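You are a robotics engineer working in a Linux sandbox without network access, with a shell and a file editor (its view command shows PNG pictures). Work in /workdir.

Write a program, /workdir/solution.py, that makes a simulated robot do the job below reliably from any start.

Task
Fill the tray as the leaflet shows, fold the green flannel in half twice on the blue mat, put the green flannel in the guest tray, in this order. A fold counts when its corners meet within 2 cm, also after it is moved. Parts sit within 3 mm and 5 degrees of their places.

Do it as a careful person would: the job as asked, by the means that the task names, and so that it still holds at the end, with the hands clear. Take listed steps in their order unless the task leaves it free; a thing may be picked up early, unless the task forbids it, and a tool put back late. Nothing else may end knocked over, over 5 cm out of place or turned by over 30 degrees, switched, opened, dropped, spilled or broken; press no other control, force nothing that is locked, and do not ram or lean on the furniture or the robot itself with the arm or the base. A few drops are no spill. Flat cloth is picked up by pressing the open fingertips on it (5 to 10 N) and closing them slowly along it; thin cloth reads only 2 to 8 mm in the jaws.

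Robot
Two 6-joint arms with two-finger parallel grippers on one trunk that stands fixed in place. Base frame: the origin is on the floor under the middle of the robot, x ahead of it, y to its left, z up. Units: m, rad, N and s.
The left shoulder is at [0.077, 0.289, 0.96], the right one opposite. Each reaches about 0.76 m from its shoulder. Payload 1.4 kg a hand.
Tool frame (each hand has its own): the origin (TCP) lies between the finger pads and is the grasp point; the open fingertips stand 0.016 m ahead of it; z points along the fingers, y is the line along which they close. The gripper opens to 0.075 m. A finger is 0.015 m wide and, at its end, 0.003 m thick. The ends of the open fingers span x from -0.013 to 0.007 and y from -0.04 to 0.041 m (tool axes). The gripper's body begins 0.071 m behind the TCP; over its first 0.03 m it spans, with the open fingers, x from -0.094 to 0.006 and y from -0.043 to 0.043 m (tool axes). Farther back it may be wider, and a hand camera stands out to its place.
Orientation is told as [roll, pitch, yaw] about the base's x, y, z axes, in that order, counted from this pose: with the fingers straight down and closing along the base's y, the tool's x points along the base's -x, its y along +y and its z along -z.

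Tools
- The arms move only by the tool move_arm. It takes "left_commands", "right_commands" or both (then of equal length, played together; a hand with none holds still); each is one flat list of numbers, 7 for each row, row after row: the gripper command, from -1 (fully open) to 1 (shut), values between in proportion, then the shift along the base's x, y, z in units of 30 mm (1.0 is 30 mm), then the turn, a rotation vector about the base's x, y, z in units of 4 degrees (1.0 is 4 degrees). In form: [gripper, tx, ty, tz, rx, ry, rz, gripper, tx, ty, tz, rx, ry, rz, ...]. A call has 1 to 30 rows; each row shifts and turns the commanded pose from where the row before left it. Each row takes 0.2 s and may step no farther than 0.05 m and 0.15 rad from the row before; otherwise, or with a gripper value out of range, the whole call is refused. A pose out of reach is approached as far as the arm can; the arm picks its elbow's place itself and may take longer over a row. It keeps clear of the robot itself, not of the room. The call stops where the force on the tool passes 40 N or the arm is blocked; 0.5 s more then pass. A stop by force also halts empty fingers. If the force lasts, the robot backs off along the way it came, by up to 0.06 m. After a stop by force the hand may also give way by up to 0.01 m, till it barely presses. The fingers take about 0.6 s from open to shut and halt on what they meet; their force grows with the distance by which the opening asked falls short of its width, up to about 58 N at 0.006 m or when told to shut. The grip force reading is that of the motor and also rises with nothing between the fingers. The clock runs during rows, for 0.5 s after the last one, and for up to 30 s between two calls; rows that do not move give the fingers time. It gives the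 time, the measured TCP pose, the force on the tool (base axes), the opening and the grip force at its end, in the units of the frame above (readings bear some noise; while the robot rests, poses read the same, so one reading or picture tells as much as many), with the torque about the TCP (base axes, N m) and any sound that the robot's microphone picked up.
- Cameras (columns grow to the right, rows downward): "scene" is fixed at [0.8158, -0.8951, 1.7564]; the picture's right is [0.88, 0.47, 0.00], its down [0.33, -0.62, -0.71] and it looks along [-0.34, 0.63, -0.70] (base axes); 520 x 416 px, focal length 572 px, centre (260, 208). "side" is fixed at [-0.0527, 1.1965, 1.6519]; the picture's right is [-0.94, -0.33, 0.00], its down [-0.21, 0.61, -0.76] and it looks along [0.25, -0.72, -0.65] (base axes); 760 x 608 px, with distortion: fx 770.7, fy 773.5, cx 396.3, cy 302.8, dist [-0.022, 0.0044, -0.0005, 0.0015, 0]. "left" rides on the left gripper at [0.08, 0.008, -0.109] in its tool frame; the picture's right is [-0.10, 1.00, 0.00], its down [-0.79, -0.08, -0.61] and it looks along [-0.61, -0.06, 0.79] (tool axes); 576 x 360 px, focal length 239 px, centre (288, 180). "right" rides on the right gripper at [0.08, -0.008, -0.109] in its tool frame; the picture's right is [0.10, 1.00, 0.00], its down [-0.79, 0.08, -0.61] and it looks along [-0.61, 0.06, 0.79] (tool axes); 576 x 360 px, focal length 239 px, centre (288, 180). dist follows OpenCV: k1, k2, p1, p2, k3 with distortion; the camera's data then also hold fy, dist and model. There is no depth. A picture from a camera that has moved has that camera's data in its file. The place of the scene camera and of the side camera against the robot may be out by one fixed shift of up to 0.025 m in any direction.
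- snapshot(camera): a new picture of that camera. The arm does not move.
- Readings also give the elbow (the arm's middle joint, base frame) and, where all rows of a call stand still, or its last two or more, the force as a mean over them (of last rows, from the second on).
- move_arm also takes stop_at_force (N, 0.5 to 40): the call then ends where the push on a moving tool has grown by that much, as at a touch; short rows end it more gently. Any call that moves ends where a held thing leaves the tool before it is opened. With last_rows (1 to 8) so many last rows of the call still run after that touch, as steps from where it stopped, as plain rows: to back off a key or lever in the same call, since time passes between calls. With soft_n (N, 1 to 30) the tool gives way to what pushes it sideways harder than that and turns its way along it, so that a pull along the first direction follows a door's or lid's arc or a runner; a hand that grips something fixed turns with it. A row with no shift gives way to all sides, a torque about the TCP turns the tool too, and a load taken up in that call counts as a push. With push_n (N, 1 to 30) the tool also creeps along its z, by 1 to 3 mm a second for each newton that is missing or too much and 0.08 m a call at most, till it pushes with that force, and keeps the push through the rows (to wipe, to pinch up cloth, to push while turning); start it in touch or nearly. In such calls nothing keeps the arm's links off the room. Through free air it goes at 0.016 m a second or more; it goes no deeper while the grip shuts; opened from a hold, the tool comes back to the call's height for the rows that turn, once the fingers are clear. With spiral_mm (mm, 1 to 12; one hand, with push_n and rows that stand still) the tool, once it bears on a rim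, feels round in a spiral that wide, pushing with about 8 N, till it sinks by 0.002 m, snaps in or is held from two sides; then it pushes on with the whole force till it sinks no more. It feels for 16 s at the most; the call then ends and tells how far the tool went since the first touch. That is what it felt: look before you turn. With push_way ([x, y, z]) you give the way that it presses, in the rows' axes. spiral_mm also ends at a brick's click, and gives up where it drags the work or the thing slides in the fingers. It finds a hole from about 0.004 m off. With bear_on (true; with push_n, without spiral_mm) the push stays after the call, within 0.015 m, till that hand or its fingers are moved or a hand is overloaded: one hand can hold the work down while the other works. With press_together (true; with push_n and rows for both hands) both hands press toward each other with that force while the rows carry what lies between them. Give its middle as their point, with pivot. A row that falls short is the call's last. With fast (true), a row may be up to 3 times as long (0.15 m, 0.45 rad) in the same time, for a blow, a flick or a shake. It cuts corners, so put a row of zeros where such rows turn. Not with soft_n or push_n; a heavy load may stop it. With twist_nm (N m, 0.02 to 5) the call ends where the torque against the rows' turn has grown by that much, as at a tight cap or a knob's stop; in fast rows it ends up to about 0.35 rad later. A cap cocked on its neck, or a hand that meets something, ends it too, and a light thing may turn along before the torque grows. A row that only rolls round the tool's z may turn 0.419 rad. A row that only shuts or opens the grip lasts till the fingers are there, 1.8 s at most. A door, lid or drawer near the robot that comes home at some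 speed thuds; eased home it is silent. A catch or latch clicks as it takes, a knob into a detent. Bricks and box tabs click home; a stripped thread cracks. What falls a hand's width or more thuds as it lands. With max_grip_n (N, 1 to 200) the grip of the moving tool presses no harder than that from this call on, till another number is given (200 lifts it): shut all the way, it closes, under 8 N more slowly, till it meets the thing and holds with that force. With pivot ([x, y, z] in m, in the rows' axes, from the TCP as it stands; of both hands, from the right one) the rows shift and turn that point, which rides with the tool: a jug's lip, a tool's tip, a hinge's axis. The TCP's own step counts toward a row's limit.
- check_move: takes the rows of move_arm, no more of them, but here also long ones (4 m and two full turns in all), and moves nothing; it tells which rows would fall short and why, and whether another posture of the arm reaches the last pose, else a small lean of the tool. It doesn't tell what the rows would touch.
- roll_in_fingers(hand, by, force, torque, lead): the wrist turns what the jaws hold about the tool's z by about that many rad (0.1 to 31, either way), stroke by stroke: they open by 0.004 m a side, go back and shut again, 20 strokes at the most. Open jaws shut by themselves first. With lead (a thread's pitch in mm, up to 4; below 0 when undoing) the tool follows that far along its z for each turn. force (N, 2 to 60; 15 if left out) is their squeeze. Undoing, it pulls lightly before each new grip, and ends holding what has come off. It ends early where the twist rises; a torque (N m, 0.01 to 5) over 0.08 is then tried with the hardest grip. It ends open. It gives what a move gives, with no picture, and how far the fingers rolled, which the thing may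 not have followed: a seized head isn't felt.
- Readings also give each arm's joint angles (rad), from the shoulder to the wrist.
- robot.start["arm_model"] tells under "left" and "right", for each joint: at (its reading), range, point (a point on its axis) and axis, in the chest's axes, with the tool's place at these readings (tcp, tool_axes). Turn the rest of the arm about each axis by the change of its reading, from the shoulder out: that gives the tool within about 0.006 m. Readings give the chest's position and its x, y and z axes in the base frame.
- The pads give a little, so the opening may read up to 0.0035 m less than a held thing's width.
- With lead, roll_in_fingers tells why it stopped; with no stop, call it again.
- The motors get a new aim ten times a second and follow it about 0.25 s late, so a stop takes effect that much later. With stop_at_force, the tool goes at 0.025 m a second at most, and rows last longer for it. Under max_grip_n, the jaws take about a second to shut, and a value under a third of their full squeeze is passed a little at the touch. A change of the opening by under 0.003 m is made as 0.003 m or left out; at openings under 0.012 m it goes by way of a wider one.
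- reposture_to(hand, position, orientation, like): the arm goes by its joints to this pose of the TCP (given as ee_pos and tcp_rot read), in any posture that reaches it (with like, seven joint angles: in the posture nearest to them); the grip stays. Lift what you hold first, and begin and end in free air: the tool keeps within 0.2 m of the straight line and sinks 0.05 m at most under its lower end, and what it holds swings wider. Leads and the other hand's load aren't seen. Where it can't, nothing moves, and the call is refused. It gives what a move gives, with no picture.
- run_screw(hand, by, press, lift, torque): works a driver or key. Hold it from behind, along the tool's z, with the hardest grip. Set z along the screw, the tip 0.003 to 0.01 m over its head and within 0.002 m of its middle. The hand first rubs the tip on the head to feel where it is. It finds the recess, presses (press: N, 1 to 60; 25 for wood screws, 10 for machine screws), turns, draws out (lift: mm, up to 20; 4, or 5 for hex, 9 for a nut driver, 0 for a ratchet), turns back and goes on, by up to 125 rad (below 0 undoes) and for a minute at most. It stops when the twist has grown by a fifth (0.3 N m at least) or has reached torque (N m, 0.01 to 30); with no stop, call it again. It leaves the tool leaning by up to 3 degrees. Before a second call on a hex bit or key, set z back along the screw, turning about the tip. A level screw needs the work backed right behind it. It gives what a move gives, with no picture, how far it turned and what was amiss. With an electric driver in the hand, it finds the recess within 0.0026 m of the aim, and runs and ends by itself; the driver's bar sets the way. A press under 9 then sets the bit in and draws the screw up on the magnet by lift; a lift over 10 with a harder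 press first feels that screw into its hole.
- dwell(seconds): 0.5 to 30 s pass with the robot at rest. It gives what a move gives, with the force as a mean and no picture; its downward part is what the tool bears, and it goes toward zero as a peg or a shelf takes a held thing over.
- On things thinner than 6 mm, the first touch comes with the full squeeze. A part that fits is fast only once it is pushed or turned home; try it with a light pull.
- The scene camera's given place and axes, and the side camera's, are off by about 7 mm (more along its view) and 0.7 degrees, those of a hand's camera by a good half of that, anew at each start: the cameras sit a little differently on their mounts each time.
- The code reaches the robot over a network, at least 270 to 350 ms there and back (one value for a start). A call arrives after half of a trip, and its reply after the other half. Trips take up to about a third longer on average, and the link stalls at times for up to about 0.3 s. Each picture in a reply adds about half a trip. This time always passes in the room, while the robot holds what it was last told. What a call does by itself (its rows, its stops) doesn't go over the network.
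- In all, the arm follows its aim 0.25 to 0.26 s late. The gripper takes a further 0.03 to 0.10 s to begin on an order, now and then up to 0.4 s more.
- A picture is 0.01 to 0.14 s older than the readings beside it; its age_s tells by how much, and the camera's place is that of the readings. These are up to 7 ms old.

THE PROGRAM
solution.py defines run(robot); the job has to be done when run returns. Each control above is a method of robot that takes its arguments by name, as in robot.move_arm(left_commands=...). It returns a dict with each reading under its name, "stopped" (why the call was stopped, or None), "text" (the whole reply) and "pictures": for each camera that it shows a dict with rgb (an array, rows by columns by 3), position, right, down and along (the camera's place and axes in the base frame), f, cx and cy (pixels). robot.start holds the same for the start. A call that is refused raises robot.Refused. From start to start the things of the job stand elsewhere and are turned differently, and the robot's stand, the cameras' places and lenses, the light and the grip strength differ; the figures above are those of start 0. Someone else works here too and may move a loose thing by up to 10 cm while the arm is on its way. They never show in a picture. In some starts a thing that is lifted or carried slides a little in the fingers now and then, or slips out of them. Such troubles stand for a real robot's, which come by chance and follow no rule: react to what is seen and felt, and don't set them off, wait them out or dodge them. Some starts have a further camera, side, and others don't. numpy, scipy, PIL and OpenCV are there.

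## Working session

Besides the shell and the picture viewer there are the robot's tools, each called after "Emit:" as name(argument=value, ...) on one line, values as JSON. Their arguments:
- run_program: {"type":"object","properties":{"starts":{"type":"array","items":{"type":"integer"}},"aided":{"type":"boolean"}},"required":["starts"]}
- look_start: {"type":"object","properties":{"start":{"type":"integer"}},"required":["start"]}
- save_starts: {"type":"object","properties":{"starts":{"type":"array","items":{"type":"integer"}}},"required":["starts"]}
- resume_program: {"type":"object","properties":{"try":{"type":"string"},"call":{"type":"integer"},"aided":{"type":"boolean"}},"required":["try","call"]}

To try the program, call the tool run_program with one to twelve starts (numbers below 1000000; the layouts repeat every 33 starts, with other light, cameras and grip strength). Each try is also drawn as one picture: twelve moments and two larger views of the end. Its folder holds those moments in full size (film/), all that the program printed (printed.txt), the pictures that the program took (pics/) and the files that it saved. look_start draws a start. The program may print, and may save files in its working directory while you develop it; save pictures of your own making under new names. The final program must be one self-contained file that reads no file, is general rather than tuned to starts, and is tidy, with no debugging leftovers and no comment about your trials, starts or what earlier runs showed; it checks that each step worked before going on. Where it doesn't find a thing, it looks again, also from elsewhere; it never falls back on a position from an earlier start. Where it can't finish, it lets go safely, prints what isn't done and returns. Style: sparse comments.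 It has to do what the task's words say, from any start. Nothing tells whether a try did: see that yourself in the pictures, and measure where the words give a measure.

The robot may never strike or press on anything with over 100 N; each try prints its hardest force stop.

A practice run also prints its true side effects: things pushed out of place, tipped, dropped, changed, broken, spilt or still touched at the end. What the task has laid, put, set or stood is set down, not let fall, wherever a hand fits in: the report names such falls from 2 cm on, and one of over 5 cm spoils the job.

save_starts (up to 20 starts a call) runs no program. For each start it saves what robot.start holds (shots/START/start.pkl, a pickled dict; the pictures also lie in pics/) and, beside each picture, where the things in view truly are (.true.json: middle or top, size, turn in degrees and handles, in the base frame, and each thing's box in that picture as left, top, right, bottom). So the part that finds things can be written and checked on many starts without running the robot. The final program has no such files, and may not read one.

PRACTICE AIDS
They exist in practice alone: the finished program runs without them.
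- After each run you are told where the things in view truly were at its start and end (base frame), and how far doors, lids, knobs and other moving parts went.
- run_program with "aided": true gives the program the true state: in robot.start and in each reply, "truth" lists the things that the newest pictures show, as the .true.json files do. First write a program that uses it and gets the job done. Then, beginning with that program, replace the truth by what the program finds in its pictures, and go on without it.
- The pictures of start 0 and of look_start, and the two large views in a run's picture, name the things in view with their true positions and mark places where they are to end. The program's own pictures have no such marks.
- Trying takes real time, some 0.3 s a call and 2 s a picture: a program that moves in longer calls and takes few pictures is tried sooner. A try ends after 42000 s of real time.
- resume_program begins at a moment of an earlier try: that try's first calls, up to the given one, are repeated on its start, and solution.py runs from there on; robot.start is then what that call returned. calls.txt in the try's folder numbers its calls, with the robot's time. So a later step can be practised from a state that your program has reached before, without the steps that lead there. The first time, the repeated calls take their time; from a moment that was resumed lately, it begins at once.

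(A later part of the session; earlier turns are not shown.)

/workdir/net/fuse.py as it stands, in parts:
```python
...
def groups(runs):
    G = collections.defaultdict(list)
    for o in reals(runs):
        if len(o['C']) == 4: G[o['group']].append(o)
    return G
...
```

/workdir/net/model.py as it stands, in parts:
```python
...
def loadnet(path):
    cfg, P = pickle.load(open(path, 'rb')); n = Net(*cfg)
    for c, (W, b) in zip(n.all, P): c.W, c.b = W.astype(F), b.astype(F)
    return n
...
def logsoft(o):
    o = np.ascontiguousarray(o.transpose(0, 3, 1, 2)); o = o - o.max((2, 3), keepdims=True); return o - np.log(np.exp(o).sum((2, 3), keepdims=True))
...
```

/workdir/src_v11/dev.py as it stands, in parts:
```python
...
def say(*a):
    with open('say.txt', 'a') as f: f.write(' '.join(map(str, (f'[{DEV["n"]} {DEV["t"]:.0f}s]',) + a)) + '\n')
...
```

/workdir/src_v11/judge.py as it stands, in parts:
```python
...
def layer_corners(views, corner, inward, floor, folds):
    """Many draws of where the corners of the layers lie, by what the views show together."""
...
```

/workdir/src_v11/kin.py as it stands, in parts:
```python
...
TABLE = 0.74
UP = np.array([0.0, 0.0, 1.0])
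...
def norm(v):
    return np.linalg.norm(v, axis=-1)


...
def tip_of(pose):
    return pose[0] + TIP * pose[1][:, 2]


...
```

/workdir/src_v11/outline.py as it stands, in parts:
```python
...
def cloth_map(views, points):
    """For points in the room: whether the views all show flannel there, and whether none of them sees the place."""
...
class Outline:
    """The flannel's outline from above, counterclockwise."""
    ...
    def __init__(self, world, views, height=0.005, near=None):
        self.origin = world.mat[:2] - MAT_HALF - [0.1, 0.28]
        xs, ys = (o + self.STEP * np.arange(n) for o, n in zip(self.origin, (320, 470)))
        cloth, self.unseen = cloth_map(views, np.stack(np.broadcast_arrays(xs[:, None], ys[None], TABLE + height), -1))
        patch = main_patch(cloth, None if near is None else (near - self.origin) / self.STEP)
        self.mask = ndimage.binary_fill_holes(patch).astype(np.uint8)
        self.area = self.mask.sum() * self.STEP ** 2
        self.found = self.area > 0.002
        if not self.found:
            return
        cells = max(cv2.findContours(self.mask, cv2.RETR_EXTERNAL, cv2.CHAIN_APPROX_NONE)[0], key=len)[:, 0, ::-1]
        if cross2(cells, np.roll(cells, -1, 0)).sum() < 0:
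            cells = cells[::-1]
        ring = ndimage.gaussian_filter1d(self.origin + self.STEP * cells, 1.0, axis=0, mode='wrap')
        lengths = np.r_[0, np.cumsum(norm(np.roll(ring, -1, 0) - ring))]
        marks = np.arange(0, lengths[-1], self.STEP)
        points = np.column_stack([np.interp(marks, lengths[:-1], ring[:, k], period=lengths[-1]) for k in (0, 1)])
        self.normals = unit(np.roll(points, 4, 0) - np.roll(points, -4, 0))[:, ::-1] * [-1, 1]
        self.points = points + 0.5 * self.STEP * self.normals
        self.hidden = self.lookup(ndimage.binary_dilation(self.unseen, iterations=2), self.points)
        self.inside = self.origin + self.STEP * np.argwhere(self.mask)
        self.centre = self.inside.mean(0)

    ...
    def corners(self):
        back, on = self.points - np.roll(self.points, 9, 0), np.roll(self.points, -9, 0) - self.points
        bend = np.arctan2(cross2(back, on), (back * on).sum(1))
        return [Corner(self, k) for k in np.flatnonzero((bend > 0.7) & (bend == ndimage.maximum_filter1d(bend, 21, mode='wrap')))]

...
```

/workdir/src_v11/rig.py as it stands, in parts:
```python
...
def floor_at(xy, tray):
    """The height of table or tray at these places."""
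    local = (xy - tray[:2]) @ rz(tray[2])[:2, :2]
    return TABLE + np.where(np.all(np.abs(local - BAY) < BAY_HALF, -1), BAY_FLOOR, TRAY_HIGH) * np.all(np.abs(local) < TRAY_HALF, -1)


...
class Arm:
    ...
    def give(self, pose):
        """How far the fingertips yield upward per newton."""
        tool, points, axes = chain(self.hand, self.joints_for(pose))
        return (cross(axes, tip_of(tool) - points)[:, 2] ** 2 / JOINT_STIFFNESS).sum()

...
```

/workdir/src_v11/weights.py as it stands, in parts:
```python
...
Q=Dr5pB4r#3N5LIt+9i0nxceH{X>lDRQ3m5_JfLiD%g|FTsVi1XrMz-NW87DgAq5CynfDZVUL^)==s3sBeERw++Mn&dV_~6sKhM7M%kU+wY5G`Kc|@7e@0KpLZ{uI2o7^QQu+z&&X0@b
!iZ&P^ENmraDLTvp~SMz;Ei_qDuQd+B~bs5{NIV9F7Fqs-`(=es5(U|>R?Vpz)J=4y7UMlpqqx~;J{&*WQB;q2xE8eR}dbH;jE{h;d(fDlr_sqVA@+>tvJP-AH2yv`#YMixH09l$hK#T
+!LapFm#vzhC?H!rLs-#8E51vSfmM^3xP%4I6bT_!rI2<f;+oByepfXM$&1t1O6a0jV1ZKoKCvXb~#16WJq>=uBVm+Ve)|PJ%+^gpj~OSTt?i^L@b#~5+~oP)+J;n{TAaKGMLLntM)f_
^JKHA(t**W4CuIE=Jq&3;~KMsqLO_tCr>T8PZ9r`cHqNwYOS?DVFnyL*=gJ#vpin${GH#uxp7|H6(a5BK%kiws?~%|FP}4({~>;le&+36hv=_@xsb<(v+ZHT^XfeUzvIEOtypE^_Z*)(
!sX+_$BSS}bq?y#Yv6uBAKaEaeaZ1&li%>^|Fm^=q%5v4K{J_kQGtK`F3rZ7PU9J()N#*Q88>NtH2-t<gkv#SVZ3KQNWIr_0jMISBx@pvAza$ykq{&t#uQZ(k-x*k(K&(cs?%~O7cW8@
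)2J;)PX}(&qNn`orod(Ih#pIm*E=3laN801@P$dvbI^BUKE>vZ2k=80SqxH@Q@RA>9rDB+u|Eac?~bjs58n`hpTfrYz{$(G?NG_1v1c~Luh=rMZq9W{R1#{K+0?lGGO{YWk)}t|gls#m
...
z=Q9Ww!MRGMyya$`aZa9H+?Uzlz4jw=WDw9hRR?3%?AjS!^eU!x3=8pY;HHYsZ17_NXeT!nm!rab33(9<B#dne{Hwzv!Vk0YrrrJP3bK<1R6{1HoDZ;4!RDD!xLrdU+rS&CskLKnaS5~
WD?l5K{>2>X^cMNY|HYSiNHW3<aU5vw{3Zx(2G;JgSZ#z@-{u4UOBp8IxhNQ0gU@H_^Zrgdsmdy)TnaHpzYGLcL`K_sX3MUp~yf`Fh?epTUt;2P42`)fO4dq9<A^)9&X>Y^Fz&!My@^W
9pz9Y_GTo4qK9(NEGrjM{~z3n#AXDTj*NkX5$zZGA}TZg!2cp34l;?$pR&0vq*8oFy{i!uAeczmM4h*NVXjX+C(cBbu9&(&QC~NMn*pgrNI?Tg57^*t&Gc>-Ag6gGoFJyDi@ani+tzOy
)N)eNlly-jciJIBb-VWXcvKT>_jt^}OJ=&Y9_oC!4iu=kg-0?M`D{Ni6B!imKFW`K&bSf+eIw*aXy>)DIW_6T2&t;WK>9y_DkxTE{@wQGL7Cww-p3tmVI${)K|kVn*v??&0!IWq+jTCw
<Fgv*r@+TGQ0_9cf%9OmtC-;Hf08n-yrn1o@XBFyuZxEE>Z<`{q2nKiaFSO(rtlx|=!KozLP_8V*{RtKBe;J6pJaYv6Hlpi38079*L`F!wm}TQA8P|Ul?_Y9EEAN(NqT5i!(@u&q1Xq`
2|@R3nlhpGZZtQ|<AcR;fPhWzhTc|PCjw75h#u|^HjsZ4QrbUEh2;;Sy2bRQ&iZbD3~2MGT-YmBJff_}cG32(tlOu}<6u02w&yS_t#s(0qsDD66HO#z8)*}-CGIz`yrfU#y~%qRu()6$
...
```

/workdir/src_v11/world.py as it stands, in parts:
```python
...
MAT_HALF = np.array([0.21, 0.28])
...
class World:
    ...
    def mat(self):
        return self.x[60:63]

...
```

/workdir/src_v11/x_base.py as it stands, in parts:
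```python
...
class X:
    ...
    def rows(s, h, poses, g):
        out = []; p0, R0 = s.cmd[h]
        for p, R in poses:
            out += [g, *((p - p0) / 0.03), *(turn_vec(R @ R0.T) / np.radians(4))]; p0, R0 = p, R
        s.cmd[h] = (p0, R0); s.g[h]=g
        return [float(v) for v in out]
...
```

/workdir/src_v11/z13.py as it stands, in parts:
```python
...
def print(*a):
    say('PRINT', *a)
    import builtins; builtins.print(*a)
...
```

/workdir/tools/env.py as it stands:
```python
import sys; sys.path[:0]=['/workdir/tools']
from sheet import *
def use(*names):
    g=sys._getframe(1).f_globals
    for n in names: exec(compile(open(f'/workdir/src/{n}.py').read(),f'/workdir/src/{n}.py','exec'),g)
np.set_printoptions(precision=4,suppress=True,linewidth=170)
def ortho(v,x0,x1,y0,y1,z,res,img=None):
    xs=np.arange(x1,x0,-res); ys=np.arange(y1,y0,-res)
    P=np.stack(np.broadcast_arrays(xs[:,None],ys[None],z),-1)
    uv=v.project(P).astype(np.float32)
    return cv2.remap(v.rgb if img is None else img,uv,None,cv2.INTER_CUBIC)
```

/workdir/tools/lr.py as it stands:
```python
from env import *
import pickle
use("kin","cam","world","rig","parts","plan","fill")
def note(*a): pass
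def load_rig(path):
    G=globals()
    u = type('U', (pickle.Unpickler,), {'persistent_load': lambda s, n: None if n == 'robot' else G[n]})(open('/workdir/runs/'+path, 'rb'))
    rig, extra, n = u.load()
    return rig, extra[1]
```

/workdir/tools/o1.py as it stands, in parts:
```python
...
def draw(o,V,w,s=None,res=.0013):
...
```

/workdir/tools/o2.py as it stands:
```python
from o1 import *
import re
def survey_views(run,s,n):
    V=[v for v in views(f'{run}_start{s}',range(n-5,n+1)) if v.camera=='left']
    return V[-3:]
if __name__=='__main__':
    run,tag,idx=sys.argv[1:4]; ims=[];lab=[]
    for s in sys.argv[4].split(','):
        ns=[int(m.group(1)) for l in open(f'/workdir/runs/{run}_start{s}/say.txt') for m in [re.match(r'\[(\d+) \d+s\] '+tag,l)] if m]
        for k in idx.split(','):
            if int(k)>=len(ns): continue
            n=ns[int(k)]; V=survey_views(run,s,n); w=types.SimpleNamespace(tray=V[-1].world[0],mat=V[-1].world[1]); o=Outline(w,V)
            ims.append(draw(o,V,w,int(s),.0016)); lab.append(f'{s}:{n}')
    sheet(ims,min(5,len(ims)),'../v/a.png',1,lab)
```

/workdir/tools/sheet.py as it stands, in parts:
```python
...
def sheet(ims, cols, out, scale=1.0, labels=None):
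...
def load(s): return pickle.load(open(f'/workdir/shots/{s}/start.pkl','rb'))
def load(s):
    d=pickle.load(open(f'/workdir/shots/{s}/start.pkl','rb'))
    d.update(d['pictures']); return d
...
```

```bash
cd /workdir/tools; cat o1.py | cut -c1-240 | head -20; cat > l4.py <<'EOF'
from o2 import *
ims=[];lab=[]
for d,n,_,_ in pickle.load(open('/tmp/missed.pkl','rb')):
    V=survey_views(d[:3],d[9:],n); w=types.SimpleNamespace(tray=V[-1].world[0],mat=V[-1].world[1]); o=Outline(w,V)
    ims.append(draw(o,V,w,int(d[9:]),.0016)); lab.append(f'{d[9:]}:{n}')
    print(d,n,[(c.tip.round(3).tolist(),int(c.seen),round(c.angle,2),round(c.blunt*1e3,1),round(c.bent*1e3,1)) for c in o.corners() if c.tip[0]<.42])
sheet(ims,5,'../v/a.png',1,lab)
EOF
python l4.py 2>&1 | sed 's/np.float64//g' | cut -c1-300
```

```text
from vw import *
use('rig','outline')
from c1 import tcorners
import types,os
def outline_of(run,ns,height=.005,near=None):
    V=views(run,ns); w=types.SimpleNamespace(tray=V[-1].world[0],mat=V[-1].world[1])
    return Outline(w,V,height,near),V,w
def draw(o,V,w,s=None,res=.0013):
    x0,y0=w.mat[:2]-MAT_HALF-[.05,.1]; x1,y1=x0+.48,y0+.56
    ims=[]
    for v in V:
        xs=np.arange(x1,x0,-res); ys=np.arange(y1,y0,-res)
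        P=np.stack(np.broadcast_arrays(xs[:,None],ys[None],TABLE+.005),-1); uv=v.project(P)
        ims.append((ortho(v,x0,x1,y0,y1,TABLE+.005,res),v.sees(uv)&(v.local(P)[...,2]>.03),norm(P-v.pose[0])))
    D=np.array([np.where(m,d,9) for _,m,d in ims]); k=D.argmin(0); im=np.take_along_axis(np.array([i for i,_,_ in ims]),k[None,...,None],0)[0].copy()
    im=np.ascontiguousarray(np.clip(im*(170/np.percentile(im[...,1],90)),0,255).astype(np.uint8))
    px=lambda p:(int(round((y1-p[1])/res)),int(round((x1-p[0])/res)))
    if o.found:
        for p,h in zip(o.points[::2],o.hidden[::2]): cv2.circle(im,px(p),0,(255,0,0) if h else (255,255,255),-1)
        for c in o.corners(): cv2.circle(im,px(c.tip),6,(255,255,0) if c.square else (255,80,80),1)
Traceback (most recent call last):
  File "/workdir/tools/l4.py", line 5, in <module>
    ims.append(draw(o,V,w,int(d[9:]),.0016)); lab.append(f'{d[9:]}:{n}')
               ~~~~^^^^^^^^^^^^^^^^^^^^^^^^
  File "/workdir/tools/o1.py", line 22, in draw
    for c in tcorners(V[-1],s): cv2.circle(im,px(c),2,(255,0,255),-1)
             ~~~~~~~~^^^^^^^^^
  File "/workdir/tools/c1.py", line 3, in tcorners
    t=[t for t in v.truth if t['name']=='green flannel'][0]; T=truth(s); tray=np.array(T['blue mat']['top'])-[.025,.425,0]
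                                                                                       ~^^^^^^^^^^^^
KeyError: 'blue mat'
```

View /workdir/v/a.png

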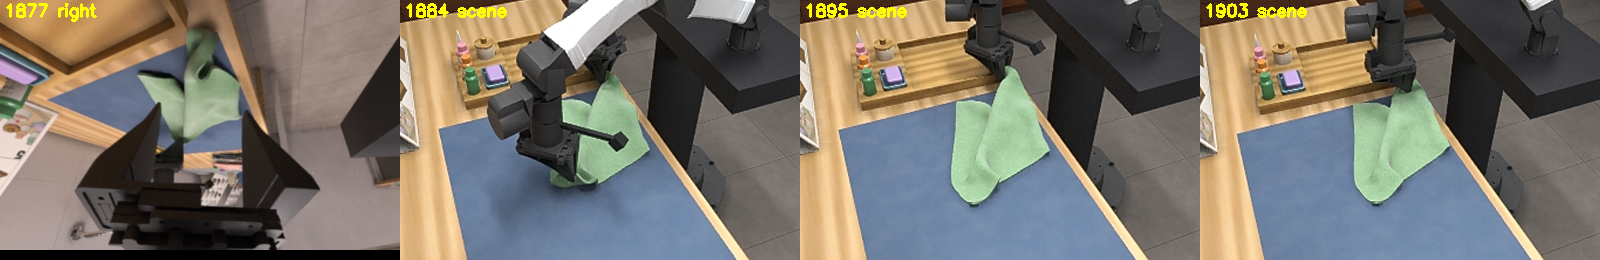

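```bash
cd /workdir/tools; sed -i 's/int(d\[9:\]),.0016/int(d[9:])%33,.0016/' l4.py; python l4.py 2>&1 | sed 's/np.float64//g' | cut -c1-300
```

```text
051_start155 775 [([0.325, 0.183], 1, (1.55), (4.2), (0.4)), ([0.397, 0.466], 1, (2.07), (0.4), (2.2))]
052_start170 1416 [([0.296, 0.238], 0, (1.72), (1.9), (0.5)), ([0.347, 0.548], 1, (1.56), (4.2), (0.4))]
052_start170 1471 [([0.298, 0.244], 0, (1.69), (1.8), (0.3)), ([0.389, 0.546], 1, (1.53), (6.4), (0.3))]
052_start170 1786 [([0.295, 0.233], 0, (2.28), (0.9), (2.2)), ([0.331, 0.546], 1, (1.63), (2.6), (0.4)), ([0.284, 0.263], 0, (2.91), (0.8), (2.0))]
052_start170 1843 [([0.305, 0.261], 0, (1.68), (2.1), (0.5)), ([0.38, 0.569], 1, (1.61), (3.2), (0.2))]
```

View /workdir/v/a.png

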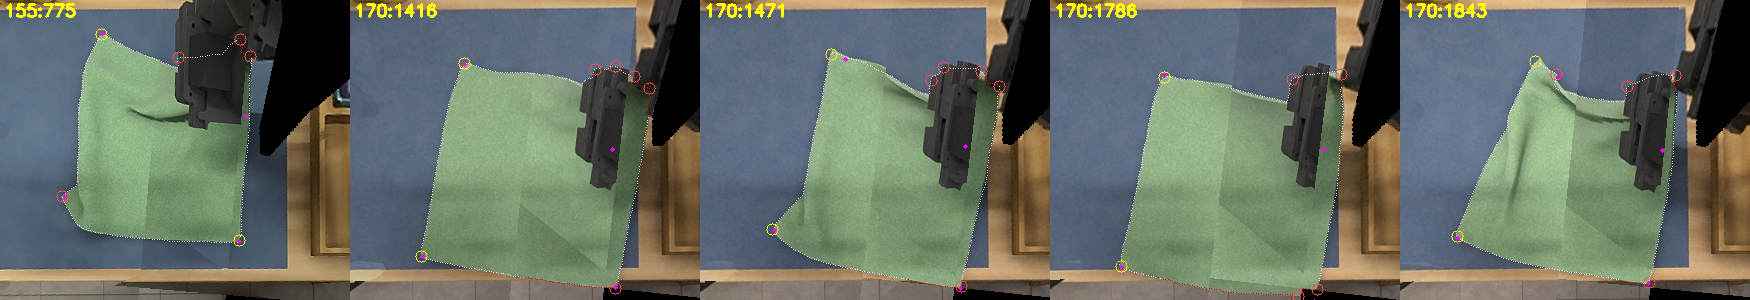

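```bash
cd /workdir; cat > tools/sub.py <<'EOF'
def sub(f,a,b):
    f='/workdir/'+f; s=open(f).read(); assert s.count(a)==1,(f,a,s.count(a)); open(f,'w').write(s.replace(a,b))
EOF
cd tools; python - <<'EOF'
from sub import sub
sub('src/outline.py',"        cloth, self.unseen = cloth_map(views, np.stack(np.broadcast_arrays(xs[:, None], ys[None], TABLE + height), -1))\n",
"        cloth, unseen = cloth_map(views, np.stack(np.broadcast_arrays(xs[:, None], ys[None], TABLE + height), -1))\n        unseen[xs < world.mat[0] - MAT_HALF[0] - 0.012] = False  # the grey there is the floor, not the robot\n")
sub('src/outline.py',"binary_dilation(self.unseen,","binary_dilation(unseen,")
EOF
grep -n "unseen" ../src/*.py o1.py | grep -v outline.py | head -3; python l4.py 2>&1 | sed 's/np.float64//g' | cut -c1-200
cat > l5.py <<'EOF'
import glob,re,pickle
import numpy as np
n=lambda a:np.linalg.norm(a,axis=-1)
f=lambda a:'('+','.join('%3.0f'%x for x in a)+')'
for d in sorted(glob.glob('/workdir/runs/05[12]_start*')):
    S={}
    for l in open(d+'/say.txt'):
        m=re.match(r'\[(\d+) \d+s\] (near taken|laid|down2|down|strip|end taken|still corner|STATE F2) (.*)',l)
        if not m: continue
        S[m[2]]=m[3]
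        if m[2]=='STATE F2':
            T=lambda k:np.array(eval(re.search(r'\| T (\S+)',S[k])[1].replace('-0,','0,')),float)
            r,l_=(int(re.search(r'\| %s (\d)'%h,S['down'])[1]) for h in 'rl'); ids=[(2*r-l_)%4,r,(2*l_-r)%4,l_]
            c=T('strip')[ids]; q=np.array(eval(S['strip'].split()[0]),float); e=T('end taken')[ids]; c2=T('down2')[ids]
            k,off,w=re.search(r'\| l (\d) (\S+) w(\S+)',S['end taken']).groups(); tip=T('end taken')[int(k)]-np.array(eval(off))
            t=re.search(r's(\d+) .* true (\d+) (\S+) z(\S+)',m[3])
            print(d[-3:],'%4s'%m[1],'T',f(np.r_[(c[1]-c[0])[:2],c[1,2]]),"T'",f(np.r_[(c[3]-c[2])[:2],c[3,2]]),'w',f([n(q[1]-q[0]),n(q[2]-q[3])]),"pB'",f((e[2]-tip)[:2]),"pT'",f((e[3]-tip)[:2]),w,'e',S['down2'].split()[1],'| s',t[1],t[2],t[3],t[4])
EOF
python l5.py
```

```text
051_start155 775 [([0.325, 0.183], 1, (1.55), (4.2), (0.4)), ([0.397, 0.466], 1, (2.07), (0.4), (2.2))]
052_start170 1416 [([0.299, 0.238], 1, (1.72), (1.9), (0.5)), ([0.347, 0.548], 1, (1.56), (4.2), (0.4))]
052_start170 1471 [([0.299, 0.249], 1, (1.69), (1.8), (0.3)), ([0.389, 0.546], 1, (1.53), (6.4), (0.3))]
052_start170 1786 [([0.295, 0.233], 1, (2.28), (0.9), (2.2)), ([0.331, 0.546], 1, (1.63), (2.6), (0.4)), ([0.284, 0.263], 1, (2.91), (0.8), (2.0))]
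052_start170 1843 [([0.305, 0.265], 1, (1.68), (2.1), (0.5)), ([0.38, 0.569], 1, (1.61), (3.2), (0.2))]Traceback (most recent call last):
  File "/workdir/tools/l5.py", line 17, in <module>
    print(d[-3:],'%4s'%m[1],'T',f(np.r_[(c[1]-c[0])[:2],c[1,2]]),"T'",f(np.r_[(c[3]-c[2])[:2],c[3,2]]),'w',f([n(q[1]-q[0]),n(q[2]-q[3])]),"pB'",f((e[2]-tip)[:2]),"pT'",f((e[3]-tip)[:2]),w,'e',S['down2'].split()[1],'| s',t[1],t[2],t[3],t[4])
                                                                                                                                                                                                                            ~^^^
TypeError: 'NoneType' object is not subscriptable
```

```bash
cd /workdir/tools; sed -i "s/t=re.search(r's(\\\\d+) .\* true/t=re.search(r'() true/" l5.py; python l5.py | sed 's/  */ /g; s/( /(/g; s/, /,/g; s/-0\([,)]\)/0\1/g'
```

```text
135 536 T (23,5,9) T' (-1,-1,10) w (161,158) pB' (-45,41) pT' (-53,41) 7.6 e 0 | s 24 ((19,3),(-3,12),(2,-8)) (5,9,31,12)
138 627 T (5,-1,15) T' (-3,-15,15) w (161,158) pB' (-41,43) pT' (-53,34) 7.6 e 0 | s 8 ((5,-1),(2,6),(-2,0)) (3,10,23,11)
142 728 T (37,1,18) T' (-4,-20,7) w (147,164) pB' (-45,37) pT' (-59,22) 7.5 e 320 | s 40 ((38,0),(9,8),(0,12)) (3,14,36,34)
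142 887 T (19,-4,11) T' (-8,-15,11) w (160,160) pB' (-47,38) pT' (-62,25) 8.6 e 0 | s 26 ((22,-6),(0,8),(-3,-3)) (6,6,28,11)
146 651 T (0,-3,10) T' (-9,-7,10) w (159,165) pB' (-42,39) pT' (-56,37) 7.6 e 0 | s 17 ((-8,-1),(-6,11),(-13,-5)) (3,7,23,15)
149 656 T (1,-3,9) T' (-8,-8,7) w (150,164) pB' (-47,36) pT' (-59,32) 10.3 e 0 | s 17 ((-9,-5),(0,10),(-7,2)) (3,7,27,20)
149 1164 T (13,-6,10) T' (-14,-22,11) w (151,150) pB' (-37,37) pT' (-65,32) 6.8 e 0 | s 27 ((8,-5),(3,1),(-19,-2)) (3,5,35,29)
151 652 T (6,-3,14) T' (-19,-7,10) w (159,156) pB' (-32,45) pT' (-58,46) 7.7 e 0 | s 14 ((-1,-3),(-2,10),(-13,2)) (3,9,23,10)
153 731 T (16,-8,10) T' (-4,-16,13) w (153,142) pB' (-53,41) pT' (-67,30) 8.7 e 0 | s 32 ((16,-8),(6,13),(-6,15)) (3,8,55,53)
153 890 T (5,-3,13) T' (0,-6,19) w (158,157) pB' (-55,41) pT' (-60,34) 10.6 e 0 | s 15 ((4,-4),(0,10),(2,-2)) (3,9,30,15)
153 1084 T (0,-3,18) T' (-9,-17,4) w (158,160) pB' (-46,43) pT' (-62,35) 7.1 e 0 | s 9 ((0,-1),(3,8),(3,-1)) (4,11,39,33)
155 612 T (-11,2,9) T' (-16,-16,3) w (142,155) pB' (-38,38) pT' (-62,33) 9.0 e 0 | s 32 ((-12,4),(-7,14),(-28,16)) (3,3,33,27)
155 894 T (-2,0,8) T' (-2,-3,8) w (159,156) pB' (-39,41) pT' (-45,39) 7.3 e 0 | s 17 ((-7,1),(-15,8),(-15,-3)) (3,7,27,25)
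155 1140 T (-1,-6,8) T' (-7,-8,10) w (144,162) pB' (-31,44) pT' (-61,14) 7.0 e 0 | s 14 ((-14,-1),(-3,0),(-7,1)) (3,3,28,17)
157 645 T (-4,1,15) T' (-5,-6,10) w (152,163) pB' (-49,39) pT' (-56,35) 7.8 e 0 | s 13 ((-5,4),(-7,9),(-13,1)) (4,8,37,31)
157 908 T (0,-5,9) T' (-7,-13,12) w (152,162) pB' (-43,49) pT' (-61,38) 7.3 e 0 | s 46 ((-2,-4),(-2,10),(41,13)) (3,10,45,14)
157 1111 T (1,-3,10) T' (-10,-8,6) w (155,163) pB' (-31,47) pT' (-54,45) 7.3 e 0 | s 11 ((-8,-2),(-2,7),(1,-3)) (3,7,30,19)
160 689 T (4,-6,7) T' (7,-4,11) w (159,158) pB' (-47,38) pT' (-57,31) 8.5 e 0 | s 35 ((4,-6),(-18,21),(-19,7)) (3,7,21,18)
162 830 T (6,-5,15) T' (-4,-10,7) w (158,160) pB' (-46,40) pT' (-53,32) 8.8 e 0 | s 23 ((6,-2),(-9,3),(-17,2)) (3,8,33,27)
162 1215 T (4,-2,10) T' (1,-2,9) w (161,160) pB' (-51,26) pT' (-53,19) 7.3 e 0 | s 19 ((1,-2),(-7,10),(0,-8)) (3,8,25,18)
162 1564 T (8,-3,9) T' (4,-3,9) w (155,155) pB' (-45,51) pT' (-56,21) 7.3 e 0 | s 16 ((-7,-1),(-11,12),(-7,-1)) (5,11,27,18)
164 612 T (17,-15,18) T' (-15,-26,16) w (161,161) pB' (-40,39) pT' (-71,22) 7.9 e 0 | s 26 ((12,-10),(19,-2),(25,-6)) (3,18,34,17)
165 546 T (6,-9,8) T' (-7,-12,8) w (147,162) pB' (-46,49) pT' (-63,35) 6.7 e 0 | s 17 ((3,-7),(-4,8),(7,-2)) (3,8,41,31)
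166 604 T (3,2,11) T' (-28,-13,4) w (157,161) pB' (-32,34) pT' (-62,36) 10.4 e 0 | s 25 ((-1,0),(8,10),(-16,3)) (4,10,26,13)
166 805 T (-2,-4,9) T' (-3,-3,12) w (156,157) pB' (-35,49) pT' (-39,45) 8.1 e 0 | s 12 ((-2,-3),(-4,9),(-3,-1)) (3,9,21,16)
169 659 T (13,-3,9) T' (21,-11,15) w (161,161) pB' (-34,43) pT' (-51,22) 7.4 e 0 | s 20 ((3,-5),(7,5),(9,-15)) (4,8,32,18)
169 992 T (1,-1,9) T' (-11,-4,5) w (149,165) pB' (-25,41) pT' (-52,27) 7.7 e 0 | s 9 ((1,-1),(8,5),(-1,3)) (3,8,39,36)
170 831 T (11,-2,8) T' (-10,-16,10) w (157,147) pB' (-27,48) pT' (-54,43) 7.5 e 80 | s 35 ((11,-2),(-5,7),(30,4)) (3,8,35,18)
170 1148 T (25,-4,7) T' (-2,-14,17) w (144,146) pB' (-42,35) pT' (-59,27) 9.3 e 160 | s 42 ((25,-2),(1,7),(-16,5)) (3,8,33,3)
170 1617 T (10,5,9) T' (6,-4,20) w (158,160) pB' (-30,43) pT' (-43,40) 8.7 e 160 | s 28 ((9,5),(-3,-10),(2,-22)) (3,7,35,8)
170 2052 T (33,2,8) T' (5,-5,13) w (153,163) pB' (-49,35) pT' (-53,28) 7.8 e 0 | s 36 ((33,2),(-1,14),(8,-4)) (3,8,40,21)
173 831 T (24,-1,11) T' (15,-3,9) w (159,160) pB' (-51,31) pT' (-56,28) 7.5 e 80 | s 17 ((17,0),(10,8),(1,-5)) (3,8,48,30)
176 671 T (6,0,13) T' (-5,-5,7) w (161,162) pB' (-41,41) pT' (-47,41) 7.3 e 240 | s 13 ((5,0),(0,7),(-3,-6)) (3,9,27,20)
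177 621 T (-3,-2,17) T' (-4,-8,8) w (161,159) pB' (-47,37) pT' (-57,33) 8.6 e 0 | s 18 ((-8,3),(-10,15),(-12,4)) (5,10,27,20)
183 554 T (-3,0,10) T' (-17,-21,7) w (150,149) pB' (-46,39) pT' (-73,27) 7.9 e 0 | s 16 ((-6,2),(2,11),(-7,14)) (3,5,33,11)
183 816 T (-8,-2,13) T' (2,-6,13) w (160,159) pB' (-46,43) pT' (-57,30) 7.8 e 0 | s 19 ((-9,-1),(-11,15),(-1,3)) (5,11,26,16)
183 1062 T (34,2,10) T' (-2,-5,8) w (159,161) pB' (-45,39) pT' (-51,35) 8.0 e 0 | s 39 ((34,1),(-2,12),(-5,-2)) (3,9,31,18)
185 703 T (0,5,9) T' (2,-3,9) w (160,147) pB' (-50,47) pT' (-56,46) 8.0 e 160 | s 26 ((-1,5),(-12,16),(-21,15)) (3,8,39,15)
185 879 T (0,-2,12) T' (-23,-15,3) w (159,152) pB' (-36,45) pT' (-70,44) 7.0 e 240 | s 28 ((0,-1),(6,-2),(-22,-1)) (3,9,31,19)
185 1029 T (5,-5,8) T' (-18,-11,3) w (149,165) pB' (-27,49) pT' (-55,53) 8.6 e 0 | s 16 ((1,-1),(9,-9),(-7,-7)) (3,9,32,36)
185 1295 T (9,0,9) T' (12,-5,9) w (153,150) pB' (-37,49) pT' (-41,47) 7.0 e 0 | s 25 ((5,3),(-8,15),(-19,10)) (3,8,42,44)
185 1611 T (14,-3,22) T' (4,-12,9) w (164,161) pB' (-47,34) pT' (-59,29) 9.0 e 240 | s 16 ((10,-4),(16,0),(13,-9)) (3,15,26,23)
192 628 T (6,2,9) T' (41,-14,8) w (154,148) pB' (-36,45) pT' (-17,12) 7.3 e 0 | s 28 ((-9,4),(-4,4),(13,-14)) (3,7,21,15)
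192 853 T (-3,0,21) T' (-6,-9,12) w (159,151) pB' (-46,48) pT' (-67,30) 7.0 e 160 | s 48 ((-2,0),(-8,3),(40,1)) (5,20,26,15)
192 1042 T (0,-1,9) T' (34,-9,9) w (146,146) pB' (-29,53) pT' (-14,33) 8.0 e 80 | s 48 ((-1,2),(-10,9),(32,-14)) (3,8,37,21)
192 1310 T (5,4,10) T' (-9,-5,7) w (157,157) pB' (-50,41) pT' (-60,40) 8.0 e 80 | s 20 ((6,4),(-1,4),(-9,-9)) (3,8,38,33)
192 1452 T (-15,7,3) T' (-15,-4,10) w (162,141) pB' (-37,52) pT' (-66,58) 8.8 e 80 | s 39 ((-19,8),(-19,3),(-37,12)) (4,3,22,3)
196 699 T (-3,-4,17) T' (2,-16,10) w (156,158) pB' (-51,42) pT' (-64,27) 7.0 e 80 | s 13 ((-6,-3),(-4,5),(-9,10)) (4,8,31,29)
196 941 T (5,1,9) T' (-9,-9,7) w (155,163) pB' (-39,42) pT' (-50,41) 7.8 e 160 | s 12 ((5,0),(4,9),(-2,-1)) (3,8,46,39)
196 1242 T (1,-8,9) T' (-9,-15,8) w (154,158) pB' (-36,42) pT' (-65,30) 7.0 e 160 | s 15 ((1,-8),(-4,-2),(-13,-4)) (3,6,42,27)
```

```bash
cd /workdir/net; export OMP_NUM_THREADS=1 OPENBLAS_NUM_THREADS=1
nohup python train.py --name k2 --init h1.pkl --real .35 --runs 045,048,052,s047,s048,s049,s052 --steps 5000 --lr .005 > k2.log 2>&1 &
cat ../tools/d1.py | cut -c1-240; sed -n 1,200p model.py | grep -n -A6 "def labels" | cut -c1-200; sleep 560; tail -n1 k.log; tail -n1 k2.log
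```

```text
# collect real peeks -> ../net/real_RUN.pkl (rgb, camera, true corners in layer order)
from c1 import *
import re, os
for run in sys.argv[1].split(','):
    out=[]
    for d in sorted(glob.glob(f'/workdir/runs/{run}_start*')):
        s=int(d.split('start')[1]); want={}
        for g,l in enumerate(re.findall(r'peek (\w+) (.*?) ids ([\d ]+)',open(d+'/say.txt').read())):
            for n in l[1].split():
                if n!='None': want[int(n)]=(l[0],[int(i) for i in l[2].split()],g)
        if not want: continue
        for v in views(d.split('/')[-1],want):
            tag,ids,g=want[v.n]
            if not any(t['name']=='green flannel' for t in v.truth): continue
            C=tcorners(v,s%33 if s>39 else s)
            out.append(dict(run=run,start=s,n=v.n,tag=tag,group=f'{run}:{s}:{g}',ids=ids,all=C,C=C[ids],png=v.png,pose=v.pose,focal=v.focal,centre=v.centre,camera=v.camera,free=cv2.imencode('.png',v.free)[1],cast=v.cast,world=v.world))
    pickle.dump(out,open(f'../net/real_{run}.pkl','wb')); print(run,len(out),len({o['group'] for o in out}),[sum(o['tag']==t for o in out) for t in ('F1','F2','BAY')])
70:def labels(o):
71-    C = o['C']; return C[[0, 1, 3, 2]] if len(C) == 4 else np.array([C[0], [np.nan] * 3, [np.nan] * 3, C[1]])
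5000 665s [2.75 2.88 2.48 2.17] real nll [2.36 2.19 2.23 2.03] med [0.8 0.9 0.8 0.6]
4150 546s [2.75 2.9  2.51 2.16] real nll [2.57 2.43 2.3  2.11] med [1.1 1.1 0.8 0.6]
```

```bash
cd /workdir/net; cat > j1.py <<'EOF'
# python j1.py NET RUN -> feat_NET_RUN.pkl
from model import *
import re, collections
net = loadnet(sys.argv[1] + '.pkl'); run = sys.argv[2]
use('kin', 'cam', 'world', 'judge')
from fuse import groups, truemax
def corner_heat(x):
    return np.exp(logsoft(net(np.ascontiguousarray(x[None], F))))[0].transpose(1, 2, 0)
def view_of(o):
    v = object.__new__(View); v.rgb = o['rgb']; v.free = o['mask']; v.pose = o['pose']; v.focal = o['focal']; v.centre = o['centre']; return v
rng = np.random.default_rng(0); rows = []; Q = {}
for d in glob.glob(f'/workdir/runs/{run}_start*'):
    for g, l in enumerate(re.findall(r'STATE (\w+) .* true .* quad (\S+)', open(d + '/say.txt').read())): Q[f'{run}:{d.split("start")[1]}:{g}'] = l[0], np.array(eval(l[1]), float)
for key, g in groups([run]).items():
    o = g[0]; S = layer_corners(list(map(view_of, g)), np.median(o['C'], 0)[:2] + rng.standard_normal(2) * .003, o['inward'], o['floor'], 2)
    kind, q = Q[key]
    rows.append(dict(key=key, kind=kind, S=S[:500] - o['floor'] * UP, C=o['C'][[0, 1, 3, 2]] - o['floor'] * UP, sides=norm(np.roll(q, -1, 0) - q), inward=o['inward']))
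pickle.dump(rows, open(f'feat_{sys.argv[1]}_{run}.pkl', 'wb')); print(len(rows))
EOF
cat > j2.py <<'EOF'
import pickle,sys,numpy as np
n=lambda a:np.linalg.norm(a,axis=-1)
def table(*names):
    R=[r for x in names for r in pickle.load(open(f'feat_{x}.pkl','rb'))]
    for r in R:
        X=r['S'][...,:2]; r['m']=n(X[:,:,None]-X[:,None]).max((1,2))*1e3; C=r['C']; r['true']=n(C[:,None,:2]-C[:,:2]).max()*1e3; M=r['S'].mean(0)
        r['est']=np.median(r['m']); r['P']=(r['m']<20).mean(); r['d']=n(M[1]-M[0])*1e3; r['z']=M[0,2]*1e3; r['s']=r['sides'].min(); e=(M-C)[:,:2]; r['e']=n(e-np.median(e,0))*1e3
        r['d2']=n(np.diff(M,axis=0))*1e3; r['sd']=n(X.std(0))*1e3
    return [r for r in R if r['true']<70]
if __name__=='__main__':
  for names in (('h1_051','h1_052'),('k2_051','k_052')):
    R=table(*names); print(names,len(R),'good',sum(r['true']<20 for r in R),'med e',np.median([r['e'] for r in R],0).round(1),'p90',np.percentile([r['e'] for r in R],90,axis=0).round(1))
    for lab,f in (('P.9',lambda r:r['P']>.9),('P.8',lambda r:r['P']>.8),('P.9 s',lambda r:r['P']>.9 and r['s']>149),('P.8 s',lambda r:r['P']>.8 and r['s']>149),('P.6 s',lambda r:r['P']>.6 and r['s']>149),('plain',lambda r:r['P']>.9 and r['s']>149 and r['d']>3 and r['z']<5.3)):
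        A=[r for r in R if f(r)]; print('  ',lab,len(A),'FP',[(r['key'][4:],r['kind'],round(r['true'],1),round(r['est']),round(r['P'],2)) for r in A if r['true']>=20])
EOF
sleep 135; tail -qn1 k.log k2.log; export OMP_NUM_THREADS=1; (python j1.py h1 051; python j1.py k 052) & (python j1.py h1 052; python j1.py k2 051); wait; python j2.py | sed 's/np.float64//g'
```

```text
6000 812s [2.68 2.79 2.42 2.12] real nll [2.32 2.16 2.17 2.01] med [0.8 0.8 0.8 0.6]
5000 671s [2.76 2.88 2.42 2.18] real nll [2.53 2.36 2.24 2.1 ] med [1.  1.  0.8 0.7]
78
90
90
78
('h1_051', 'h1_052') 165 good 69 med e [0.8 1.1 0.5 0.5] p90 [7.6 5.6 4.7 1.2]
   P.9 52 FP [('160:3', 'bay', (22.0), 11, (0.98)), ('170:1', 'mat', (37.2), 15, (0.99)), ('170:2', 'mat', (37.0), 17, (0.98)), ('170:3', 'bay', (34.2), 13, (0.98))]
   P.8 59 FP [('160:3', 'bay', (22.0), 11, (0.98)), ('170:1', 'mat', (37.2), 15, (0.99)), ('170:2', 'mat', (37.0), 17, (0.98)), ('170:3', 'bay', (34.2), 13, (0.98))]
   P.9 s 46 FP [('160:3', 'bay', (22.0), 11, (0.98))]
   P.8 s 52 FP [('160:3', 'bay', (22.0), 11, (0.98))]
   P.6 s 62 FP [('160:3', 'bay', (22.0), 11, (0.98)), ('183:10', 'F2', (39.1), 15, (0.64))]
   plain 39 FP []
('k2_051', 'k_052') 165 good 69 med e [0.8 0.9 0.5 0.5] p90 [5.  5.7 5.  1.3]
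   P.9 53 FP [('160:3', 'bay', (22.0), 9, (1.0)), ('170:1', 'mat', (37.2), 15, (1.0)), ('170:2', 'mat', (37.0), 17, (0.99)), ('170:3', 'bay', (34.2), 13, (0.99))]
   P.8 59 FP [('160:3', 'bay', (22.0), 9, (1.0)), ('170:1', 'mat', (37.2), 15, (1.0)), ('170:2', 'mat', (37.0), 17, (0.99)), ('170:3', 'bay', (34.2), 13, (0.99)), ('170:6', 'F2', (41.6), 18, (0.82)), ('183:10', 'F2', (39.1), 15, (0.82))]
   P.9 s 47 FP [('160:3', 'bay', (22.0), 9, (1.0))]
   P.8 s 52 FP [('160:3', 'bay', (22.0), 9, (1.0)), ('183:10', 'F2', (39.1), 15, (0.82))]
   P.6 s 63 FP [('160:3', 'bay', (22.0), 9, (1.0)), ('170:0', 'F2', (35.1), 18, (0.63)), ('183:10', 'F2', (39.1), 15, (0.82)), ('196:3', 'bay', (20.2), 19, (0.64))]
   plain 42 FP []
```

```bash
cd /workdir/net; export OMP_NUM_THREADS=1 OPENBLAS_NUM_THREADS=1
nohup python train.py --name p --init k.pkl --real .4 --runs 045,048,051,052,s047,s048,s049,s051,s052 --steps 5000 --lr .005 > p.log 2>&1 &
cd /workdir; grep -h -A2 "STOP.*force" runs/05[12]_start*/say.txt | sed 's/the force on.*measured one//' | cut -c1-170 | head -48; cd tools; cat > l6.py <<'EOF'
from lr import *
import re
for d in sorted(glob.glob('/workdir/runs/05[12]_start*')):
    try: L=pickle.load(open(d+'/notes.pkl','rb'))
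    except Exception: continue
    rig,_=load_rig(sorted(glob.glob(d+'/rig_*'))[-1][14:]); a=rig.arms['left']
    print(d[-3:],' '.join('(%.2f,%.2f)g%.2f z%.0f w%.1f'%(*tip_of(e[3]['left'][0])[:2],a.give(e[3]['left'][0])*1e3,(tip_of(e[3]['left'][0])[2]-floor_at(tip_of(e[3]['left'][0])[:2],rig.world.tray))*1e3,e[3]['left'][1]*1e3) for e in [e for e in L if e[0]=='packet taken'][:5]))
EOF
python l6.py 2>&1 | tail -n 24
```

```text
[891 1872s] STOP stopped in row 4 (left hand):  [] {'left': array([0.367, 0.237, 0.75 ])}
[894 1876s] packet taken 12 | T ((359,204,30),(353,225,28),(388,218,73),(355,208,39)) open 0.21 | l 1 (-32,-13,8) w12.5
[897 1882s] over bay | T ((477,260,197),(469,278,191),(512,272,237),(474,263,206)) open 0.11 | l 1 (-29,-16,5) w12.3
--
[660 1374s] STOP stopped in row 4 (left hand):  [] {'left': array([0.351, 0.279, 0.749])}
[663 1378s] packet taken 12 | T ((346,239,31),(347,248,40),(363,254,70),(348,244,18)) open 0.21 | l 3 (-21,-35,-3) w11.8
[666 1384s] over bay | T ((488,279,198),(489,291,206),(511,299,235),(488,284,185)) open 0.11 | l 1 (-14,-30,20) w11.4
--
[1114 2600s] STOP stopped in row 5 (left hand):  [] {}
[1117 2604s] packet taken 12 | T ((336,177,13),(345,185,60),(341,181,55),(331,178,30)) open 0.22 | l 0 (-27,-28,-9) w11.9
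[1121 2618s] over bay | T ((354,-132,175),(349,-132,224),(343,-132,215),(342,-130,193)) open 0.13 | l 0 (-24,15,-18) w11.1
--
[558 1163s] STOP stopped in row 2 (left hand):  [] {'left': array([0.355, 0.194, 0.749])}
[561 1167s] packet taken 12 | T ((380,164,68),(339,157,3),(362,161,35),(371,173,30)) open 0.23 | l 3 (-14,-19,8) w10.3
[564 1173s] over bay | T ((512,222,234),(365,271,41),(484,215,204),(490,227,197)) open 0.16 | l 3 (-9,-21,9) w10.2
--
[585 1226s] STOP stopped in row 5 (left hand):  [] {}
[588 1230s] packet taken 12 | T ((370,213,52),(355,290,3),(337,213,13),(348,226,20)) open 0.21 | l 3 (-20,-16,-2) w8.5
[591 1236s] over bay | T ((511,220,219),(380,311,32),(475,215,184),(485,229,190)) open 0.13 | l 3 (-15,-19,1) w8.3
--
[613 1291s] STOP stopped in row 4 (left hand):  [] {'left': array([0.352, 0.237, 0.748])}
[616 1295s] packet taken 12 | T ((385,211,49),(369,320,2),(352,210,13),(360,221,18)) open 0.22 | l 3 (-17,-21,-2) w9.4
[619 1301s] over bay | T ((512,222,213),(386,309,25),(478,218,183),(486,231,187)) open 0.13 | l 3 (-14,-22,1) w9.4
--
[820 1866s] STOP stopped in row 2 (left hand):  [] {'left': array([0.355, 0.199, 0.749])}
[823 1870s] packet taken 12 | T ((360,160,54),(353,164,22),(365,166,16),(367,172,64)) open 0.22 | l 2 (-20,-29,-5) w11.8
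[827 1883s] over bay | T ((297,-175,209),(290,-179,176),(294,-187,176),(304,-174,226)) open 0.13 | l 2 (-37,8,-11) w9.5
--
[1615 3859s] STOP stopped in row 4 (left hand):  [] {'left': array([0.376, 0.284, 0.751])}
[1618 3863s] packet taken 12 | T ((370,252,50),(371,264,18),(386,258,61),(382,248,61)) open 0.22 | l 1 (-21,-22,-1) w9.9
[1622 3876s] over bay | T ((254,-47,228),(264,-39,196),(258,-62,235),(249,-59,235)) open 0.11 | l 1 (-21,14,2) w9.6
--
[1510 3588s] STOP stopped in row 3 (left hand):  [] {'left': array([0.344, 0.338, 0.748])}
[1513 3592s] packet taken 12 | T ((349,307,28),(358,309,29),(361,318,19),(373,313,65)) open 0.21 | l 2 (-4,-22,-1) w12.9
[1517 3604s] over bay | T ((296,7,210),(297,3,203),(310,5,193),(310,-24,236)) open 0.11 | l 2 (-20,4,-3) w11.5
135 (0.39,0.25)g1.68 z22 w12.5 (0.40,0.28)g1.75 z23 w12.5
138 (0.41,0.19)g2.20 z22 w10.4
142 (0.42,0.22)g2.14 z23 w12.2 (0.38,0.24)g1.70 z20 w12.5 (0.37,0.28)g1.52 z19 w10.9
146 (0.38,0.25)g1.44 z22 w11.9
149 (0.37,0.28)g1.39 z21 w11.8 (0.38,0.30)g1.41 z19 w12.5 (0.35,0.06)g1.93 z18 w12.2 (0.36,0.07)g1.88 z18 w11.8 (0.36,0.06)g1.91 z18 w12.2
151 (0.39,0.20)g1.90 z25 w13.9
153 (0.42,0.27)g1.83 z19 w12.9 (0.39,0.29)g1.58 z21 w13.1 (0.42,0.28)g1.84 z18 w10.8
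155 (0.39,0.20)g1.74 z19 w11.2 (0.41,0.23)g1.92 z21 w10.6 (0.38,0.20)g1.63 z20 w11.8 (0.37,-0.03)g2.71 z18 w12.6 (0.37,-0.03)g2.73 z19 w12.6
157 (0.41,0.19)g1.99 z21 w11.1 (0.38,0.20)g1.64 z21 w11.9 (0.36,0.21)g1.49 z22 w11.9
160 (0.42,0.19)g2.06 z20 w8.5 (0.48,0.23)g2.60 z24 w10.2 (0.46,0.23)g2.43 z23 w10.4
162 (0.44,0.18)g2.19 z21 w10.5 (0.47,0.23)g2.31 z21 w12.3 (0.41,-0.03)g3.11 z19 w11.9 (0.42,-0.03)g3.13 z20 w12.3 (0.42,-0.04)g3.14 z19 w11.9
164 (0.41,0.28)g1.75 z23 w12.4 (0.39,0.32)g1.53 z23 w12.2
165 (0.37,0.25)g1.56 z20 w12.5
166 (0.41,0.21)g2.07 z21 w8.4 (0.46,0.23)g2.52 z19 w10.1 (0.46,0.23)g2.50 z19 w9.8 (0.40,0.21)g1.92 z22 w12.3
169 (0.38,0.20)g2.12 z24 w12.5 (0.38,0.20)g2.06 z24 w10.4
170 (0.42,0.27)g1.79 z23 w13.9 (0.41,0.29)g1.72 z24 w15.1 (0.41,0.29)g1.70 z24 w14.8 (0.42,0.07)g2.43 z21 w15.7 (0.42,0.08)g2.35 z23 w13.6
173 (0.41,0.25)g1.85 z20 w12.2 (0.38,0.28)g1.45 z22 w12.0
176 (0.38,0.30)g1.49 z22 w12.7 (0.26,0.08)g1.41 z22 w12.5
177 (0.41,0.19)g2.12 z22 w12.5
183 (0.38,0.19)g1.85 z22 w10.3 (0.37,0.24)g1.54 z22 w8.5 (0.38,0.24)g1.61 z20 w9.4 (0.38,0.19)g1.85 z21 w11.8 (0.31,-0.09)g3.06 z18 w12.4
185 (0.38,0.30)g1.41 z22 w10.2 (0.37,0.32)g1.35 z22 w10.6 (0.39,0.29)g1.52 z22 w9.0 (0.37,0.31)g1.34 z24 w12.2 (0.28,0.08)g1.34 z21 w11.5
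192 (0.36,0.32)g1.32 z22 w13.6 (0.38,0.29)g1.54 z23 w12.9 (0.38,0.33)g1.57 z24 w13.3 (0.36,0.30)g1.30 z22 w10.9 (0.41,0.30)g1.79 z20 w10.9
196 (0.40,0.30)g1.67 z18 w10.4 (0.36,0.12)g1.61 z19 w10.7 (0.36,0.12)g1.70 z19 w11.9 (0.36,0.12)g1.67 z18 w11.9 (0.36,0.11)g1.72 z18 w11.9
```

```bash
cd /workdir; python - <<'EOF'
import glob,re
import numpy as np
for d in sorted(glob.glob('runs/05[12]_start*')):
    o=''
    for k,P,e,t,q in re.findall(r'STATE (\w+) .*?P(\S+) est (\d+) .* true (\d+) .* quad (\S+)',open(d+'/say.txt').read()):
        q=np.array(eval(q),float); s=np.linalg.norm(np.roll(q,-1,0)-q,axis=1).min()
        o+={'F2':' | ','mat':' m','bay':' B'}[k]+t+('/'+e if abs(int(e)-int(t))>2 else '')+'*'*bool(s<149)
    print(d[-3:],o)
EOF
```

```text
135  | 24 m19 B18
138  | 8 B9
142  | 40/31 m48/33 | 26 m16 B14
146  | 17 B18
149  | 17 m21 B19 B20 B20 B20 B27 m22 m20 m21 m23 m26 | 27* m14/17* B17*
151  | 14 B19
153  | 32/22* m33/37* | 15 B22 B22 | 9 B14
155  | 32 m39/26 m37 | 17 B24 B26 B28 m34 m35 | 14 B11
157  | 13 B30 B30 | 46/21* m45/38* | 11 B18/10*
160  | 35 m39/23* m25/18* B22/11
162  | 23 m9 B22 B23 B25 B26 m37 m43 | 19 B23 B23 B25 B27 m30 m31 | 16/19 B19
164  | 26 m17 B17
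165  | 17 B15
166  | 25 m18 m19 m21* | 12 B13
169  | 20 m26 | 9 B11
170  | 35 m37/14* m37/17* B34/14* B40/30* m45/29 | 42/23* m25* | 28/23 m37/27 | 36/30 B13
173  | 17/20 m18 B16
176  | 13 B17 B14
177  | 18 B13
180 
183  | 16* m95/21 m129/21* m144/22 | 19 B20 B23 B21 B27 m29 | 39/31 m15 B14
185  | 26* m21* m24* | 28 m30/27* | 16 B16/13 B21 B40 m52 | 25* m32* | 16 B29 B32 m29
192  | 28 m24 | 48/21 m33/19* m38/32* | 48/23* m59/34* | 20 m38 | 39/22* m19 m20 B19
196  | 13 B16 B19 B20 B22 m26 | 12 B13 B13 B16 B17 B18 B19 m22 | 15 B17
```

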